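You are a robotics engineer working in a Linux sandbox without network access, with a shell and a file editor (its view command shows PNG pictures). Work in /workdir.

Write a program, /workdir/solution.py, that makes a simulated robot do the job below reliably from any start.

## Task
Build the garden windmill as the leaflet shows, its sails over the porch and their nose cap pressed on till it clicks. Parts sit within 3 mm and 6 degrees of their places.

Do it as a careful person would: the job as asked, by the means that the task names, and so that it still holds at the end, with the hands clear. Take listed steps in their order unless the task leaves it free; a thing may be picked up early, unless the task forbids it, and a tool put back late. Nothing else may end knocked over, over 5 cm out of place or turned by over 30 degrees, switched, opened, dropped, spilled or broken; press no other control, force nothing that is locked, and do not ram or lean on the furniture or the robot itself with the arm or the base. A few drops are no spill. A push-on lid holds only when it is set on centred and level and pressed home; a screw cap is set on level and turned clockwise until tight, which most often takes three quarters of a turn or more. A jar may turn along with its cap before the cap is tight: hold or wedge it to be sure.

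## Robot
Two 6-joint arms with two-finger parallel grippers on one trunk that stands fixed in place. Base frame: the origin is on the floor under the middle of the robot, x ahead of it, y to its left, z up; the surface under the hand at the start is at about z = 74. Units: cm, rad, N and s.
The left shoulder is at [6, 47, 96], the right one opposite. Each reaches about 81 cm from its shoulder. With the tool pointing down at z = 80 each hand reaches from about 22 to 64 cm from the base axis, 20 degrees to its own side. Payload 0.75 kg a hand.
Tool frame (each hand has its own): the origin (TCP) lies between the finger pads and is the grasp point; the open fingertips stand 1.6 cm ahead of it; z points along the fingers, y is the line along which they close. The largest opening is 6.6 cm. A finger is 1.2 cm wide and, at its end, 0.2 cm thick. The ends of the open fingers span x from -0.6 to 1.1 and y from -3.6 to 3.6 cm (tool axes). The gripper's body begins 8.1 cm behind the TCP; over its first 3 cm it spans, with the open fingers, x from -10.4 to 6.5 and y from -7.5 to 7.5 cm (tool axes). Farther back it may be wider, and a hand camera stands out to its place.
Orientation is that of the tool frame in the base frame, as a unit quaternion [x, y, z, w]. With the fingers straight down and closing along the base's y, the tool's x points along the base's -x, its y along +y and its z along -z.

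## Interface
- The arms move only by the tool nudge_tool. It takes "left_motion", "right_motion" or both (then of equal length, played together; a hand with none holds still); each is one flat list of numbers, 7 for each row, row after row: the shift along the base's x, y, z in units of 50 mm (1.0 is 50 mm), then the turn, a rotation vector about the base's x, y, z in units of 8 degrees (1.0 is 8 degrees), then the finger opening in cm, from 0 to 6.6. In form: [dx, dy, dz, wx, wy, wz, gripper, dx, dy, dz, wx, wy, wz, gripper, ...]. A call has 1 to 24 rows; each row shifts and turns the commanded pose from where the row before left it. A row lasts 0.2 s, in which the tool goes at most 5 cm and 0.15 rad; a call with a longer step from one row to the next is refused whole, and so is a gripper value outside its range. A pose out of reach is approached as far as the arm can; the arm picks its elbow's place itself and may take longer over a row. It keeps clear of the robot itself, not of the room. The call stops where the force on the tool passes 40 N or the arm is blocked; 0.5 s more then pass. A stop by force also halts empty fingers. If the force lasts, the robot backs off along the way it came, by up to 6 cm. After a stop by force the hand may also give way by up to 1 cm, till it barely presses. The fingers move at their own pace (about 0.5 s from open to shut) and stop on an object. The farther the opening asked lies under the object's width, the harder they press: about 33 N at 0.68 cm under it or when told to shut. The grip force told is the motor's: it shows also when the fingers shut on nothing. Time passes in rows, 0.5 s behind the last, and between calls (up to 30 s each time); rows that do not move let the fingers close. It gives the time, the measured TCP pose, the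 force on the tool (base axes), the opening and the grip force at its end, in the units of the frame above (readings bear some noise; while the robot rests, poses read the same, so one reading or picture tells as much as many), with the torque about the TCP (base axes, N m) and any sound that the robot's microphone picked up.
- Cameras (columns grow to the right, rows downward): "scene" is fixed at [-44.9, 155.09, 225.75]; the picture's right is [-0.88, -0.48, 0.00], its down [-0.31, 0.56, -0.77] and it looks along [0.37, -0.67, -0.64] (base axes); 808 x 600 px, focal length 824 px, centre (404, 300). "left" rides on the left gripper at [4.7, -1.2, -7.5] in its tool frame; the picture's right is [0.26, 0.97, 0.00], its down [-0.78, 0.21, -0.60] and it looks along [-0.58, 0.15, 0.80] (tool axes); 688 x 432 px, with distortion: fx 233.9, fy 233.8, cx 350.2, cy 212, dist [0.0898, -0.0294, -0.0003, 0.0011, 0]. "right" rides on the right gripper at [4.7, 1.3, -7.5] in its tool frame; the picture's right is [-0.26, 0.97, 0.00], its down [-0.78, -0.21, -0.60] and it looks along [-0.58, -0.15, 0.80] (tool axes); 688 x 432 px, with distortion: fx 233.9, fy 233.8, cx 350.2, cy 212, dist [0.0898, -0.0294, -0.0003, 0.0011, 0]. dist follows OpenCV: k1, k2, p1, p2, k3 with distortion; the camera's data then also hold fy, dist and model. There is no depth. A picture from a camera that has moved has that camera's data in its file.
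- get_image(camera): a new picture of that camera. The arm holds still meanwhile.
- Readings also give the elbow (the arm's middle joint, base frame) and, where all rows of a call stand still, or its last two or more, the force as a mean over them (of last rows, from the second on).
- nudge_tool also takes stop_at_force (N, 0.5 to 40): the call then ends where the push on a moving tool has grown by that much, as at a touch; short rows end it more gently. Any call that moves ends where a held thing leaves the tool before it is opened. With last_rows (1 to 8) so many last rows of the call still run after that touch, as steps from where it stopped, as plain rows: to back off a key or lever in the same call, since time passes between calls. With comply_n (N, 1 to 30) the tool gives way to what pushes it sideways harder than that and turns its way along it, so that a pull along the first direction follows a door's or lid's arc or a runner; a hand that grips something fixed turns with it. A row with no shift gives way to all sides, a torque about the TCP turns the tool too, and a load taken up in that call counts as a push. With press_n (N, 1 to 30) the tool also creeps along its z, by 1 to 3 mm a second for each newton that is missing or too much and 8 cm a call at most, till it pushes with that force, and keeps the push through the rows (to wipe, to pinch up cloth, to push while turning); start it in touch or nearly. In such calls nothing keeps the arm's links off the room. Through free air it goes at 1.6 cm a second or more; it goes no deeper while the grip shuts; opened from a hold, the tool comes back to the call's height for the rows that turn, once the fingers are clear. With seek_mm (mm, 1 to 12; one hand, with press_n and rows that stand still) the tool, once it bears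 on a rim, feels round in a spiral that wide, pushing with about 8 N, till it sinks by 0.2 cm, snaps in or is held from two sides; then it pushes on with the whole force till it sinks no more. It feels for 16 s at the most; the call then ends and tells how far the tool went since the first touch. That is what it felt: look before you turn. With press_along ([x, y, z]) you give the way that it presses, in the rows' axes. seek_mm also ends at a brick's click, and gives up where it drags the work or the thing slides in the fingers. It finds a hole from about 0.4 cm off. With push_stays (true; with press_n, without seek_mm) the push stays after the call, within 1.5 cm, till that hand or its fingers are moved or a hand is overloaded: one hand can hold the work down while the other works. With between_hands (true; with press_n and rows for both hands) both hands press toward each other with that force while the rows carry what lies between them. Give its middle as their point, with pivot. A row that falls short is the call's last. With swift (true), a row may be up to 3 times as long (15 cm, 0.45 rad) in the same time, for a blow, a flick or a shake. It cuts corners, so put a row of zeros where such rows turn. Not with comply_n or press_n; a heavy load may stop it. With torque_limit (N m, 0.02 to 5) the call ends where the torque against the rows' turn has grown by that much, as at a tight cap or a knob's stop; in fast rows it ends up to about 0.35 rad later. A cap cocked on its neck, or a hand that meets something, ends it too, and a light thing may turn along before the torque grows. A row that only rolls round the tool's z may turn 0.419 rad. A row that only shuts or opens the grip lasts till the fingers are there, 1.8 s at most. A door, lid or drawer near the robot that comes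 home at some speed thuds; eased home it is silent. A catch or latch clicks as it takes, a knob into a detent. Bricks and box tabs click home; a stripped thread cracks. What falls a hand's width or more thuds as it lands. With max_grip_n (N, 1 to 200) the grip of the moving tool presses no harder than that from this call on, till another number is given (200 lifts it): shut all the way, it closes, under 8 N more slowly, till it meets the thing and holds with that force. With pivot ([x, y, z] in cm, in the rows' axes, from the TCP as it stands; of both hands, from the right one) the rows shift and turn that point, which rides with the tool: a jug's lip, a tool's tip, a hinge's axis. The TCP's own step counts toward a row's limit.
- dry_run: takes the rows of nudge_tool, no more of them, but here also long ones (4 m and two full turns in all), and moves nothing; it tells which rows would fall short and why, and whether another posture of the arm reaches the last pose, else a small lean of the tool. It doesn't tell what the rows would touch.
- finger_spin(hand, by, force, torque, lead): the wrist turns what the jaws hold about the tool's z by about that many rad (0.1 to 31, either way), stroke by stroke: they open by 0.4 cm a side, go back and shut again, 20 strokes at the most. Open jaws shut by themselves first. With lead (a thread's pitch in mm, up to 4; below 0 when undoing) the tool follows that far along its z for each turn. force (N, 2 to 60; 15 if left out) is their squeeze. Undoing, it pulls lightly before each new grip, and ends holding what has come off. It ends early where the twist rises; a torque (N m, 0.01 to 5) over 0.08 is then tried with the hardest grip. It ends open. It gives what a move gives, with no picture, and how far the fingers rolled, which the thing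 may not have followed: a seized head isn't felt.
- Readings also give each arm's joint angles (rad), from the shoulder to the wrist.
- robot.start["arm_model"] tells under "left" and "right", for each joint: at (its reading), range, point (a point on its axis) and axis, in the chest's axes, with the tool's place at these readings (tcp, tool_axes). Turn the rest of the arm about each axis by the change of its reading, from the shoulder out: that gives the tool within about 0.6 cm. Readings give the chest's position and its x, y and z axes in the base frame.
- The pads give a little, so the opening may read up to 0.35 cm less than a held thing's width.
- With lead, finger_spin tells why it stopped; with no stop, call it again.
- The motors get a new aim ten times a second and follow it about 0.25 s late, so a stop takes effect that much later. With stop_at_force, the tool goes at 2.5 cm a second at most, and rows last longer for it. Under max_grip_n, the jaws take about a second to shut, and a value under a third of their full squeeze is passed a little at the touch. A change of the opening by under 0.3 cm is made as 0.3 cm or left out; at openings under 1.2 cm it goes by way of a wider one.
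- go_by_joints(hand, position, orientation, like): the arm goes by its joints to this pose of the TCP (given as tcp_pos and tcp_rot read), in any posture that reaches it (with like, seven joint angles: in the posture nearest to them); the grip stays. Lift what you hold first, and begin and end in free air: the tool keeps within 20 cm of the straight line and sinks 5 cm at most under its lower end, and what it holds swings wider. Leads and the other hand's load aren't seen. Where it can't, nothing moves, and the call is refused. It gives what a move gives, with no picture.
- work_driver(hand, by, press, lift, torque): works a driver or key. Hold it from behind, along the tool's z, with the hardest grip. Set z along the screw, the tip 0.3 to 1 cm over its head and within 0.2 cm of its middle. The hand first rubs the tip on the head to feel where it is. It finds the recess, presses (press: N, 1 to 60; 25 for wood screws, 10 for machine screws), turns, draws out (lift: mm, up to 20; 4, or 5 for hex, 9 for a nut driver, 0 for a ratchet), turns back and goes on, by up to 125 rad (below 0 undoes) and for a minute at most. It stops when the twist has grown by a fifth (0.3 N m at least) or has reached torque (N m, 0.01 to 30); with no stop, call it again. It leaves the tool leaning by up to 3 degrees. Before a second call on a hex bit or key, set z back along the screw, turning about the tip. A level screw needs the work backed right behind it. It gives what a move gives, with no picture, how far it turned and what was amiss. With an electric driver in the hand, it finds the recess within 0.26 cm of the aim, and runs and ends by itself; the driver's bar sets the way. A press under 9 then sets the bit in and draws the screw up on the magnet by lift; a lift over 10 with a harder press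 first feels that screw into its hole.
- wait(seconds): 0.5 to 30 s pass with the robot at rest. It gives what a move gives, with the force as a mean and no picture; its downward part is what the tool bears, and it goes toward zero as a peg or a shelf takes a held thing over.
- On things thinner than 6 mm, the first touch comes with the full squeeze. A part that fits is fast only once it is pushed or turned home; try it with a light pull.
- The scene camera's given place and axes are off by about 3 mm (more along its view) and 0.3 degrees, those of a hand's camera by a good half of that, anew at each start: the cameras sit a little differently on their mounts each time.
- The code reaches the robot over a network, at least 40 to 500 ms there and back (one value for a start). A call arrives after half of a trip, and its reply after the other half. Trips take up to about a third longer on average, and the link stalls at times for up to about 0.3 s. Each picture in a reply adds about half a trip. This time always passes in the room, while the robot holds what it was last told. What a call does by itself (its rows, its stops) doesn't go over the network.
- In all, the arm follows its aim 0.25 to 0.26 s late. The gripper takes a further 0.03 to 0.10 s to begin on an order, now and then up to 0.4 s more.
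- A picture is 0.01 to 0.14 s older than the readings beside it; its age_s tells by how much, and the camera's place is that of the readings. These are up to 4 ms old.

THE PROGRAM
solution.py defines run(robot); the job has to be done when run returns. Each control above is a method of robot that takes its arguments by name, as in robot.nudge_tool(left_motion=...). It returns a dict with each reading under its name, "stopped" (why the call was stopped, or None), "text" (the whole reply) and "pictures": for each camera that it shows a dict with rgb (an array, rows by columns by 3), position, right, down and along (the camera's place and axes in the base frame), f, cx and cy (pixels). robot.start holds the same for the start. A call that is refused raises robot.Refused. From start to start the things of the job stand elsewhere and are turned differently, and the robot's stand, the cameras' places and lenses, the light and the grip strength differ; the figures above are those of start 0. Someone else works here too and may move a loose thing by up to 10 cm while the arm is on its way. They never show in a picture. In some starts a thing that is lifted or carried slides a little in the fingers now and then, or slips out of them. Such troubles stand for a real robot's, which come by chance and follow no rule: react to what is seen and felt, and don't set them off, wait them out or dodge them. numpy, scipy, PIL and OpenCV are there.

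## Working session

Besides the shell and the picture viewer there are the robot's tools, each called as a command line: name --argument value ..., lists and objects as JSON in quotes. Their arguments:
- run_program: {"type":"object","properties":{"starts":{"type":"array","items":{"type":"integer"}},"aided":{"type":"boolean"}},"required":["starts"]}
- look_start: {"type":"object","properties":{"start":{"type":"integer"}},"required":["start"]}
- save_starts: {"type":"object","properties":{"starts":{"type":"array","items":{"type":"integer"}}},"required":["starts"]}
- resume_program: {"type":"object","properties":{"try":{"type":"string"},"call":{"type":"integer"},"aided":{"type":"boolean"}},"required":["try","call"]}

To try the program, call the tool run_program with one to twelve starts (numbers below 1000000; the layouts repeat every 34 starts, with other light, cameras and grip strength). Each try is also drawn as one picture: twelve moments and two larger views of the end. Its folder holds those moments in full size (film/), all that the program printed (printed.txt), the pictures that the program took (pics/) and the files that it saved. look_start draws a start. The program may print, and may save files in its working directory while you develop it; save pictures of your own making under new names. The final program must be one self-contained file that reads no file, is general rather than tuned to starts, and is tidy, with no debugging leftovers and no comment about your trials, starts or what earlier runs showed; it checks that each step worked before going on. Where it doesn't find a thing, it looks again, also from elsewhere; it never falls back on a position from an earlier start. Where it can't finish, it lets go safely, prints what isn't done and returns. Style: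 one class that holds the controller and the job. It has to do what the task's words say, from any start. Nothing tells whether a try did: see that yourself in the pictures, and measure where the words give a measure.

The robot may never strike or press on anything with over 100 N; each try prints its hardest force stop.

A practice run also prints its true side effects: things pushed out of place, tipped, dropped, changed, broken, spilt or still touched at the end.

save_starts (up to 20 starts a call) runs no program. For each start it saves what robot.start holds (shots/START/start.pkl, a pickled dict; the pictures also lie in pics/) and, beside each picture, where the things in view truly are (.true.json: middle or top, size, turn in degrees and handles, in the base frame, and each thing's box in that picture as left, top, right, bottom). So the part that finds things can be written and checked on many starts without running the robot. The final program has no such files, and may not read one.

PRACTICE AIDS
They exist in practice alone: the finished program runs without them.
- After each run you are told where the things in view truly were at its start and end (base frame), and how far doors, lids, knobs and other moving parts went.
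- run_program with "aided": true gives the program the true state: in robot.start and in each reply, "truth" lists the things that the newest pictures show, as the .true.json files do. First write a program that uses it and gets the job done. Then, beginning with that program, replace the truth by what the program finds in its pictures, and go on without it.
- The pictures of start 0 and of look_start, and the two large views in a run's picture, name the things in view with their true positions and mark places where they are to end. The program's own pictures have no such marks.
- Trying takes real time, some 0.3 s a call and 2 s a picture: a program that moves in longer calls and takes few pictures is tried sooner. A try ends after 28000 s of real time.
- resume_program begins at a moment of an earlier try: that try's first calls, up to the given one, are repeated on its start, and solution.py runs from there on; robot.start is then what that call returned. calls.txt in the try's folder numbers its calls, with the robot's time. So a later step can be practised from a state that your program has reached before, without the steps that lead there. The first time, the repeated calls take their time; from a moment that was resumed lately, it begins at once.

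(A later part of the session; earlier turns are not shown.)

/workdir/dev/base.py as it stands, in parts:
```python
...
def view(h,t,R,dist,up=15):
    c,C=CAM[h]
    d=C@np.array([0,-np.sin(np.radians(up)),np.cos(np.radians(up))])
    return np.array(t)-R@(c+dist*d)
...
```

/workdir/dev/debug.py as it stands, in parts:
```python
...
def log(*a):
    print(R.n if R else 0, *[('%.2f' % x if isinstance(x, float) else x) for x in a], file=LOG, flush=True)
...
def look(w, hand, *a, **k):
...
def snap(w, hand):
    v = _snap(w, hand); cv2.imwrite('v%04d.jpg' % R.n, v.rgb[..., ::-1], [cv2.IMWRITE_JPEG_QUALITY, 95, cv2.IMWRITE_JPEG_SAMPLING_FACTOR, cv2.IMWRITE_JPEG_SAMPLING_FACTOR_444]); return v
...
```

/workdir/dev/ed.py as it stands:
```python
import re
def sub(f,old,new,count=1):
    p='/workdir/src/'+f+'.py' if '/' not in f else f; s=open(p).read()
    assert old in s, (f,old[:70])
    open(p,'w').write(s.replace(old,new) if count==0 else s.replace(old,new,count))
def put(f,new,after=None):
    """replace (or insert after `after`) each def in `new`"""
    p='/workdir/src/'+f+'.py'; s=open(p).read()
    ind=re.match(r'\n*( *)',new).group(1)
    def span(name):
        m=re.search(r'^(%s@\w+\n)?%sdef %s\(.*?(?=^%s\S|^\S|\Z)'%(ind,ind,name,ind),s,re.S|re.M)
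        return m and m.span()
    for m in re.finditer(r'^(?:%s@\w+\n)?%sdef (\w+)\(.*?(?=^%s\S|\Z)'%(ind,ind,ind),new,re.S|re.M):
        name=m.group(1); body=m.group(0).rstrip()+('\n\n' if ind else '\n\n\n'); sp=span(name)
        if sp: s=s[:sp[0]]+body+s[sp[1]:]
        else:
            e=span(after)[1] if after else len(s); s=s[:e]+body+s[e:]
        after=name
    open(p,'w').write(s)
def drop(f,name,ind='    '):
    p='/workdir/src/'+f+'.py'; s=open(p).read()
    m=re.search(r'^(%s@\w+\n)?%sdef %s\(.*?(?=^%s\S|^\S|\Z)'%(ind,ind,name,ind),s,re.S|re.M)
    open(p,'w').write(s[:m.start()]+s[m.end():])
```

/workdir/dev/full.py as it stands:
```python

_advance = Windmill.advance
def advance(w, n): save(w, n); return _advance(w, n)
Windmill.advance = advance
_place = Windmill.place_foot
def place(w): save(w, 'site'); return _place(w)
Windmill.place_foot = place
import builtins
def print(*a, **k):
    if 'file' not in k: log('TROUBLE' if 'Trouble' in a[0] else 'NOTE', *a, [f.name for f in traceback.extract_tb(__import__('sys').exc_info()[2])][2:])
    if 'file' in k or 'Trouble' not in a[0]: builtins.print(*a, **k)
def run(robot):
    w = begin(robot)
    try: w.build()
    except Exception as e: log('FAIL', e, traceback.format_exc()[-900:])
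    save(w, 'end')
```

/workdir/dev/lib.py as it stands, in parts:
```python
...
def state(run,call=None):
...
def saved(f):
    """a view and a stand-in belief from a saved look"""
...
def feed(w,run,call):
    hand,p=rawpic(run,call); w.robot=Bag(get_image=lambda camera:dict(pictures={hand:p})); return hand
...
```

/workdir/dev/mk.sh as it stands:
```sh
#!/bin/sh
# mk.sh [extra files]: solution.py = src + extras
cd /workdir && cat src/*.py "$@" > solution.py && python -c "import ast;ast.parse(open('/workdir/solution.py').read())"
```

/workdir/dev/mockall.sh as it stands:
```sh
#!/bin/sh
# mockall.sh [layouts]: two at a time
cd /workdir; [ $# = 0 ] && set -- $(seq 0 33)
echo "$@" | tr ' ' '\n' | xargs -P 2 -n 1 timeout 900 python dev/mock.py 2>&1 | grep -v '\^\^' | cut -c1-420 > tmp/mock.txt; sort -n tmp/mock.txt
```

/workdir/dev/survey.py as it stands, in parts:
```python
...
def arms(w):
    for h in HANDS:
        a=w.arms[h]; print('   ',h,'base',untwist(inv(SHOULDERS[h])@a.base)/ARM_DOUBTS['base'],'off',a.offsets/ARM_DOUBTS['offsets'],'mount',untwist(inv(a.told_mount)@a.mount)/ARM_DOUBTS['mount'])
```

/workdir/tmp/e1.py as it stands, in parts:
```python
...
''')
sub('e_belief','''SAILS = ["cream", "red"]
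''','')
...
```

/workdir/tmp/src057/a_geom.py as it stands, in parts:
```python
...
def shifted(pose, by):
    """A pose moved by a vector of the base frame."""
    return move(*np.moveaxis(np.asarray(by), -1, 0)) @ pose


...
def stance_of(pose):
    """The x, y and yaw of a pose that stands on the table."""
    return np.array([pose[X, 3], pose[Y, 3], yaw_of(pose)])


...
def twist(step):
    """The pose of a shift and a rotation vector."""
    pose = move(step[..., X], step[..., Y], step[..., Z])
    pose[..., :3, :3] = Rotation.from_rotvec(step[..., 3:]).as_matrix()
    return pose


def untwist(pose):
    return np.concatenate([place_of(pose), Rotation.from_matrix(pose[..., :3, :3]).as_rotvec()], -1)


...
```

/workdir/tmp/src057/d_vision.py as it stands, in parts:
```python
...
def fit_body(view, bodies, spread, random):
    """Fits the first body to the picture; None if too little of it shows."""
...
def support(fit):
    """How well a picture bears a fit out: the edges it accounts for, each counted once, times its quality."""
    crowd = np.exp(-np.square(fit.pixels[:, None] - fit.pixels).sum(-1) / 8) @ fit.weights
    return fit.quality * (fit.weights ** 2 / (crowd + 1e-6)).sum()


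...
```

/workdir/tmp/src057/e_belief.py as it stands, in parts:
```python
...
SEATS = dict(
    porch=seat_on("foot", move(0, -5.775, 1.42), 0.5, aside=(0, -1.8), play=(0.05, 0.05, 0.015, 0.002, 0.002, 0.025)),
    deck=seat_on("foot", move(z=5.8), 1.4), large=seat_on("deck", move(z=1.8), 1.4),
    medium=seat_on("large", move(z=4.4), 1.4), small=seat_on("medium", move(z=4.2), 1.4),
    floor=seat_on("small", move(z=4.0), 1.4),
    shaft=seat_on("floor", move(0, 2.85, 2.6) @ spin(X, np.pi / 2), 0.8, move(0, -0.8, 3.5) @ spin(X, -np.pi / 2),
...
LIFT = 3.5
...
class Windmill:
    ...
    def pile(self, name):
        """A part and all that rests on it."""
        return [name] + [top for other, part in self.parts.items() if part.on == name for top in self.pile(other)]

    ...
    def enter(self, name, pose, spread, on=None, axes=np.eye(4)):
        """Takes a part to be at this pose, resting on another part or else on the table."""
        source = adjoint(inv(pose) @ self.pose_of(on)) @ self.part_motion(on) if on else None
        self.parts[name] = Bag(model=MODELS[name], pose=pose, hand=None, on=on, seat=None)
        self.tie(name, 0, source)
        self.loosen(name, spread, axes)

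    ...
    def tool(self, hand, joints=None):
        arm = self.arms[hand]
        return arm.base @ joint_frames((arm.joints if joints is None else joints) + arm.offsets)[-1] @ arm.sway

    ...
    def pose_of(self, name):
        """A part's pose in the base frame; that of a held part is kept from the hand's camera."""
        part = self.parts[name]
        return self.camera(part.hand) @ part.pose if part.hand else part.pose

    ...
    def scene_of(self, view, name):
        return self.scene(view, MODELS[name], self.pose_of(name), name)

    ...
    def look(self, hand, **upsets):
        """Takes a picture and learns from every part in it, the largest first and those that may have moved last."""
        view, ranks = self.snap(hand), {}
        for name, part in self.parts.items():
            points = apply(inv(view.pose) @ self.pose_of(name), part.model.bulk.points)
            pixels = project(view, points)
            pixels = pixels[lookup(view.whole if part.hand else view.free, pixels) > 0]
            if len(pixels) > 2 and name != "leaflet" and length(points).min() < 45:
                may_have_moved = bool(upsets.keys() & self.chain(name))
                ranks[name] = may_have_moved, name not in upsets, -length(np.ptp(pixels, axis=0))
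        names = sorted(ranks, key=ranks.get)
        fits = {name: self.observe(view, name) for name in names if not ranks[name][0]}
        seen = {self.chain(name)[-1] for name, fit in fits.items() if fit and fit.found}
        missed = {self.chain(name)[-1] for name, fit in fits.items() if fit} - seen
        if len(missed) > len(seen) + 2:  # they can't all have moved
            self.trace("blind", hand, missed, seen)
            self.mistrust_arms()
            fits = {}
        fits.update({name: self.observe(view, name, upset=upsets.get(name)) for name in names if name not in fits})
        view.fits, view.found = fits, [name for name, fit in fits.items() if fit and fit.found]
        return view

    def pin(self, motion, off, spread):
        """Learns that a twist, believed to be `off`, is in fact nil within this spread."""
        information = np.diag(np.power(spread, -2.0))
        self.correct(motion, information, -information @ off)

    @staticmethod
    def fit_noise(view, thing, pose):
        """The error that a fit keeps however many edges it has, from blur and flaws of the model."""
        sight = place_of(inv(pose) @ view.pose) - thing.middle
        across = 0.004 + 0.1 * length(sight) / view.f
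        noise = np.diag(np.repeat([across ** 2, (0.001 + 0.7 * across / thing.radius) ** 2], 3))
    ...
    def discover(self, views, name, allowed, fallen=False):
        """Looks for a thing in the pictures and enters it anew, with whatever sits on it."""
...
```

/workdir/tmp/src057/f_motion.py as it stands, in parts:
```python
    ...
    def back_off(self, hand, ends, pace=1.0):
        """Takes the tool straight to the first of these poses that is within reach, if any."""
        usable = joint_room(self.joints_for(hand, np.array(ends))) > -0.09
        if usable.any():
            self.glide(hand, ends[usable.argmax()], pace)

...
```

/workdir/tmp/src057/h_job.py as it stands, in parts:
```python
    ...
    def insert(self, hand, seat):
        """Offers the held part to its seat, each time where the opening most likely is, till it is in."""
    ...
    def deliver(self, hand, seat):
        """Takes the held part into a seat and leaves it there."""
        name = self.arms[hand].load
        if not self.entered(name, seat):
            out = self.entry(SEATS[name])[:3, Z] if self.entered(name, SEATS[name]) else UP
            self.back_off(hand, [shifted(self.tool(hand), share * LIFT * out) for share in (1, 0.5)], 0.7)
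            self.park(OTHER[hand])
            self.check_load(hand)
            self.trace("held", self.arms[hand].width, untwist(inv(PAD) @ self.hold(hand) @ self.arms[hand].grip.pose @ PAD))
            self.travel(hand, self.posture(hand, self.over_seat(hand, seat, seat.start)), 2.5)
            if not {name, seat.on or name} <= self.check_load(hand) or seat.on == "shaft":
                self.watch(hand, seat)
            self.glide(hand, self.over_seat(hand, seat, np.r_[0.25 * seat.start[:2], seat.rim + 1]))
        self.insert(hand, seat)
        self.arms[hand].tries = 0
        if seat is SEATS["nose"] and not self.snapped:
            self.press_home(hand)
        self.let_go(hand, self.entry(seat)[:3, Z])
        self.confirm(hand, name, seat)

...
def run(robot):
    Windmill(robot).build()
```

View /workdir/tmp/a.png

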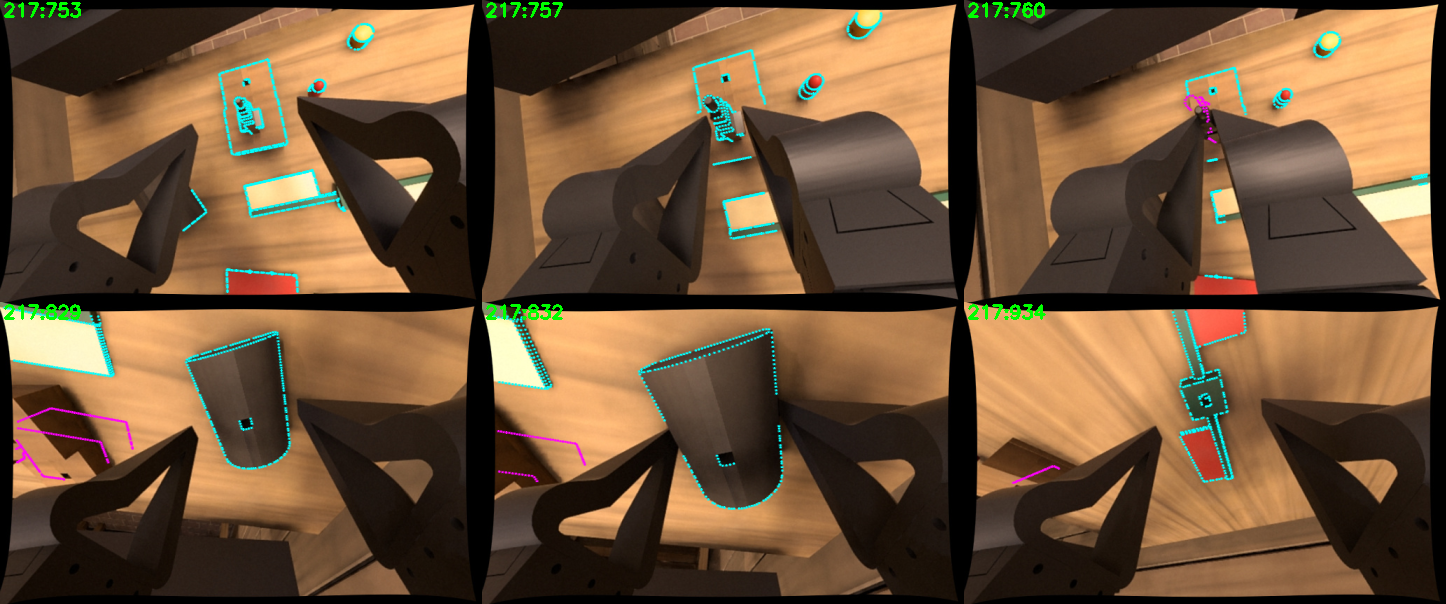

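```bash
cd /workdir && cat > dev/missed.py <<'EOF'
import glob,re,sys,collections
TH=int(sys.argv[1]); N=int(sys.argv[2]); tot=collections.Counter(); runs=0
for f in sorted(glob.glob('/workdir/runs/04[56]_*/log.txt')+glob.glob('/workdir/runs/05[0-57-9]_*/log.txt')+glob.glob('/workdir/runs/06*_*/log.txt')):
    runs+=1; taken=set(); run=collections.defaultdict(list); out=[]
    def close(n):
        if len(run[n])>=N: out.append('%s x%d %s-%s'%(n,len(run[n]),run[n][0],run[n][-1])); tot[n]+=1
        run[n]=[]
    for l in open(f):
        t=l.split()
        if len(t)>2 and t[1]=='plan': taken.add(t[2][:3])
        if len(t)>2 and t[1]=='look':
            for n,q in re.findall(r'(\w+):(\d+)',l):
                if n[:3] in taken or n[:3] in('rai','sha'): continue
                if int(q)<TH: run[n].append(t[0])
                elif int(q)>25: close(n)
    for n in list(run): close(n)
    if out: print(f.split('/')[3],out)
print(runs,tot)
EOF
python dev/missed.py 10 3
```

```text
045_start100 ['foo x6 77-104']
046_start117 ['blo x8 247-294', 'foo x4 435-442', 'blo x7 435-458']
050_start151 ['blo x10 130-304']
051_start166 ['fin x7 227-248']
051_start168 ['flo x7 31-54']
052_start175 ['foo x7 669-736']
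052_start179 ['foo x3 64-68']
052_start180 ['foo x7 51-82']
053_start181 ['foo x5 45-88']
053_start182 ['foo x14 29-132']
053_start184 ['foo x6 899-1017']
053_start185 ['cre x5 44-60', 'nos x3 40-47', 'dec x6 99-119', 'cre x4 148-158', 'cre x20 161-204', 'fin x6 158-188', 'blo x17 40-411', 'blo x32 468-666', 'cre x3 689-696', 'red x3 679-696', 'red x17 954-1164', 'red x22 1431-1689', 'cre x6 1742-1764', 'red x19 1700-1800', 'fin x13 1818-1872', 'red x13 1878-1949', 'red x11 2120-2173', 'cre x3 2205-2220', 'red x15 2205-2418', 'cre x3 2430-2437', 'red x15 2470-2656', 'red x14 2823-2881', 'roo x478 40-3155', 'red x14 2950-3009']
053_start187 ['foo x3 77-81']
054_start193 ['foo x3 192-197', 'blo x4 258-271']
054_start194 ['med x5 577-595', 'roo x5 53-66']
054_start198 ['roo x12 132-184', 'foo x3 389-398', 'rac x4 377-393', 'rac x5 428-597', 'roo x6 1122-1164']
054_start200 ['fin x8 220-244']
054_start202 ['cre x5 204-216', 'roo x12 204-256', 'roo x40 262-446', 'foo x4 1199-1211']
054_start204 ['foo x4 186-196', 'roo x13 186-222', 'fin x14 196-257', 'foo x3 259-263']
055_start206 ['roo x5 279-296', 'nos x50 937-1461']
055_start207 ['red x6 395-413', 'foo x4 933-954']
055_start212 ['foo x7 45-96']
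055_start215 ['roo x4 29-51']
057_start217 ['blo x32 829-1296']
057_start219 ['foo x3 123-127', 'blo x6 309-329', 'foo x3 496-504']
057_start225 ['foo x4 483-497']
108 Counter({'foo': 19, 'red': 11, 'roo': 9, 'blo': 8, 'cre': 8, 'fin': 5, 'nos': 2, 'rac': 2, 'flo': 1, 'dec': 1, 'med': 1})
```

```bash
cd /workdir && python - <<'EOF'
import sys; sys.path.insert(0,'dev')
from ed import *
sub('e_belief','''        view.fits, view.found = fits, [name for name, fit in fits.items() if fit and fit.found]
        return view
''','''        view.fits, view.found = fits, [name for name, fit in fits.items() if fit and fit.found]
        self.count_misses(view)
        return view

    def count_misses(self, view):
        """Marks things on the table to be looked for again once three pictures in a row show nothing of them."""
        for name, fit in view.fits.items():
            part = self.parts[name]
            if fit and not (part.hand or part.seat):
                part.misses = 0 if set(self.pile(name)) & set(view.found) else part.misses + (fit.quality < 0.1)
                if part.misses >= 3 and name not in self.unsure:
                    self.unsure.append(name)
''')
sub('e_belief','hand=None, on=on, seat=None)','hand=None, on=on, seat=None, misses=0)')
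sub('h_job','''            self.back_off(hand, [shifted(self.tool(hand), share * LIFT * out) for share in (1, 0.5)], 0.7)
''','''            lifts = max(LIFT, self.arms[hand].origin.rim + 2.7), LIFT, LIFT / 2
            self.back_off(hand, [shifted(self.tool(hand), lift * out) for lift in lifts], 0.7)
''')
EOF
cat > dev/leans.py <<'EOF'
"""leans.py RUN start...: wide-prior fits of the tilted railings in the looks after the tilts"""
exec(open('/workdir/dev/lib.py').read())
import re
for s in sys.argv[2:]:
    d=f'/workdir/runs/{sys.argv[1]}_start{s}'; T=re.findall(r'(\d+) TILT (railing \d) (\S+)',open(d+'/log.txt').read())
    for c,n,a in T:
        out=[]
        for f in sorted(glob.glob(d+'/v*.pkl')):
            if int(f[-8:-4])>int(c)+12:
                w,v=saved(f)
                if n not in v.q: continue
                fit=max([fit_body(v,w.scene_of(v,n),np.diag(np.square([.03,.06,.03,.1,.005,.005])),w.random) for _ in range(3)],key=lambda f:support(f) if f else 0)
                if fit and len(fit.weights)>40:
                    P=inv(w.pose_of('deck')@SEATS[n].pose)@w.pose_of(n)
                    out.append('%d:%+.2f(%d>%d)'%(int(f[-8:-4]),untwist(P@twist(fit.step))[3],v.q[n]*100,fit.quality*100))
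        print(s,n,a,*out[:4],'...',*out[4:][-2:])
EOF
python dev/leans.py 057 $(seq 217 228)
```

```text
217 railing 6 0.15 1262:-0.02(40>49) 1265:-0.01(36>40) 1270:+0.02(52>63) 1272:+0.16(17>34) ... 1296:-0.01(38>37) 1300:+0.00(46>48)
217 railing 1 0.15 1265:+0.01(30>32) 1267:+0.06(15>64) 1270:+0.05(28>48) 1272:+0.01(60>60) ... 1294:+0.00(46>47) 1296:-0.00(61>52)
218 railing 7 0.15 1247:+0.14(36>55) 1261:+0.13(5>75) 1266:+0.13(22>67) 1272:+0.07(30>34) ... 1343:+0.01(38>39) 1348:-0.02(47>53)
218 railing 2 0.15 1264:+0.12(7>46) 1266:+0.14(21>54) 1272:+0.15(60>63) 1275:+0.13(60>60) ... 1343:-0.01(37>44) 1346:+0.00(65>68)
219 railing 1 0.15 1216:+0.14(20>52) 1220:+0.13(24>58) 1222:+0.13(62>64) 1225:+0.13(64>64) ... 1279:+0.01(54>54) 1284:+0.03(21>25)
219 railing 5 0.15 1216:+0.00(45>50) 1259:+0.02(45>45) ...
220 railing 1 -0.15 1431:+0.03(43>48) 1433:+0.07(61>65) 1435:+0.03(61>67) 1437:+0.02(51>55) ... 1439:+0.01(49>49)
220 railing 3 0.15 1428:+0.01(37>37) 1431:+0.00(50>49) 1435:+0.00(63>65) 1437:+0.01(67>69) ... 1439:+0.02(39>46)
221 railing 7 -0.15 1105:+0.01(34>35) 1108:+0.01(31>34) ...
221 railing 3 0.15 1105:+0.01(51>49) 1108:-0.01(36>39) ...
222 railing 8 -0.15 1411:+0.00(48>52) 1415:+0.05(53>68) 1425:+0.01(50>51) 1428:+0.01(46>49) ... 1433:+0.02(30>39) 1444:+0.02(47>49)
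222 railing 1 -0.15 1428:+0.01(41>43) 1431:-0.01(48>49) 1433:+0.04(59>61) 1442:-0.00(65>55) ... 1444:+0.00(43>42)
223 railing 4 0.15 1080:+0.02(50>64) 1094:+0.01(53>49) 1097:-0.02(49>53) 1105:+0.01(63>64) ... 1226:+0.00(54>54) 1228:-0.01(41>47)
223 railing 5 -0.15 1094:-0.02(6>51) 1105:-0.01(59>56) 1107:-0.08(49>54) 1117:-0.10(62>71) ... 1226:-0.08(62>62) 1228:-0.14(53>51)
224 railing 6 0.15 1081:+0.13(14>56) 1092:+0.13(60>61) 1094:+0.14(54>55) 1098:+0.12(42>43) ... 1138:+0.02(50>53) 1140:+0.01(45>49)
224 railing 1 -0.15 1081:+0.01(56>56) 1084:+0.02(47>48) 1086:+0.04(49>50) 1088:+0.06(51>54) ... 1133:+0.01(48>49) 1135:+0.01(54>58)
225 railing 5 0.15 1220:-0.01(50>50) 1230:-0.03(44>45) 1240:-0.02(39>43) 1264:+0.01(41>42) ... 1285:-0.02(42>42) 1287:-0.01(37>37)
225 railing 1 0.15 1223:+0.13(12>46) 1225:+0.14(50>52) 1228:+0.16(51>52) 1233:+0.11(43>45) ... 1280:+0.01(38>39) 1282:+0.02(43>43)
226 railing 3 -0.15 1224:+0.01(39>49) 1227:+0.03(53>60) 1233:+0.02(44>48) ...
226 railing 6 0.15 1227:-0.01(59>56) 1229:-0.04(39>44) ...
227 railing 5 0.15 1148:+0.13(13>47) 1163:+0.04(40>44) 1165:+0.15(58>54) 1172:+0.12(33>32) ... 1211:-0.00(38>40) 1213:-0.01(38>40)
227 railing 3 -0.15 1148:-0.01(36>35) 1151:+0.00(45>47) 1158:-0.01(57>59) 1160:-0.03(48>49) ... 1218:-0.01(41>41) 1220:-0.01(39>41)
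228 railing 5 -0.15 1251:+0.04(51>52) 1255:+0.02(26>26) 1267:+0.00(52>55) 1281:+0.01(43>47) ... 1283:+0.01(39>39)
228 railing 4 -0.15 1267:+0.00(51>54) 1281:+0.01(38>45) ...
```

```bash
cd /workdir && cat > tmp/t3.py <<'EOF'
exec(open('/workdir/dev/lib.py').read())
w=state('057_217',825)
for p in w.parts.values(): p.misses=0
for c in (829,832,835):
    v=w.look(feed(w,'057_217',c)); print(c,{n:round(f.quality,2) for n,f in v.fits.items() if f},w.unsure,w.parts['block'].misses)
# can the emptied block be found again from the pictures near it?
w=state('057_217',1159)
for p in w.parts.values(): p.misses=0
fs=[int(f[-8:-4]) for f in sorted(glob.glob('/workdir/runs/057_start217/v*.jpg')) if 1175<int(f[-8:-4])<=1182]
views=[w.snap(feed(w,'057_217',c)) for c in fs]; print(stance_of(w.pose_of('block')))
f=w.discover(views,'block',w.on_table); print(f.merit,stance_of(w.pose_of('block')))
EOF
python tmp/t3.py; dev/mk.sh dev/debug.py dev/full.py && dev/mockall.sh 1 2
```

```text
829 {'roof': np.float64(0.5), 'block': np.float64(0.02), 'cream': np.float64(0.62), 'finial': np.float64(0.12)} [] 1
832 {'roof': np.float64(0.48), 'cream': np.float64(0.52), 'block': np.float64(0.02)} [] 2
835 {'roof': np.float64(0.15), 'block': np.float64(0.02), 'cream': np.float64(0.64), 'finial': np.float64(0.06)} ['block'] 3
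[ 28.88 -39.91  -1.69]
0.7863322381139801 [ 31.16 -35.57  -1.43]
1 calls 1095 69s carries 24 slides 4 missing [] [] 0
2 calls 1021 71s carries 22 slides 3 missing [] [] 0
```

```bash
cd /workdir && rm -rf tmp/src058; cp -r src tmp/src058; rm -rf runs/056*/pics
```

```text
(no output)
```

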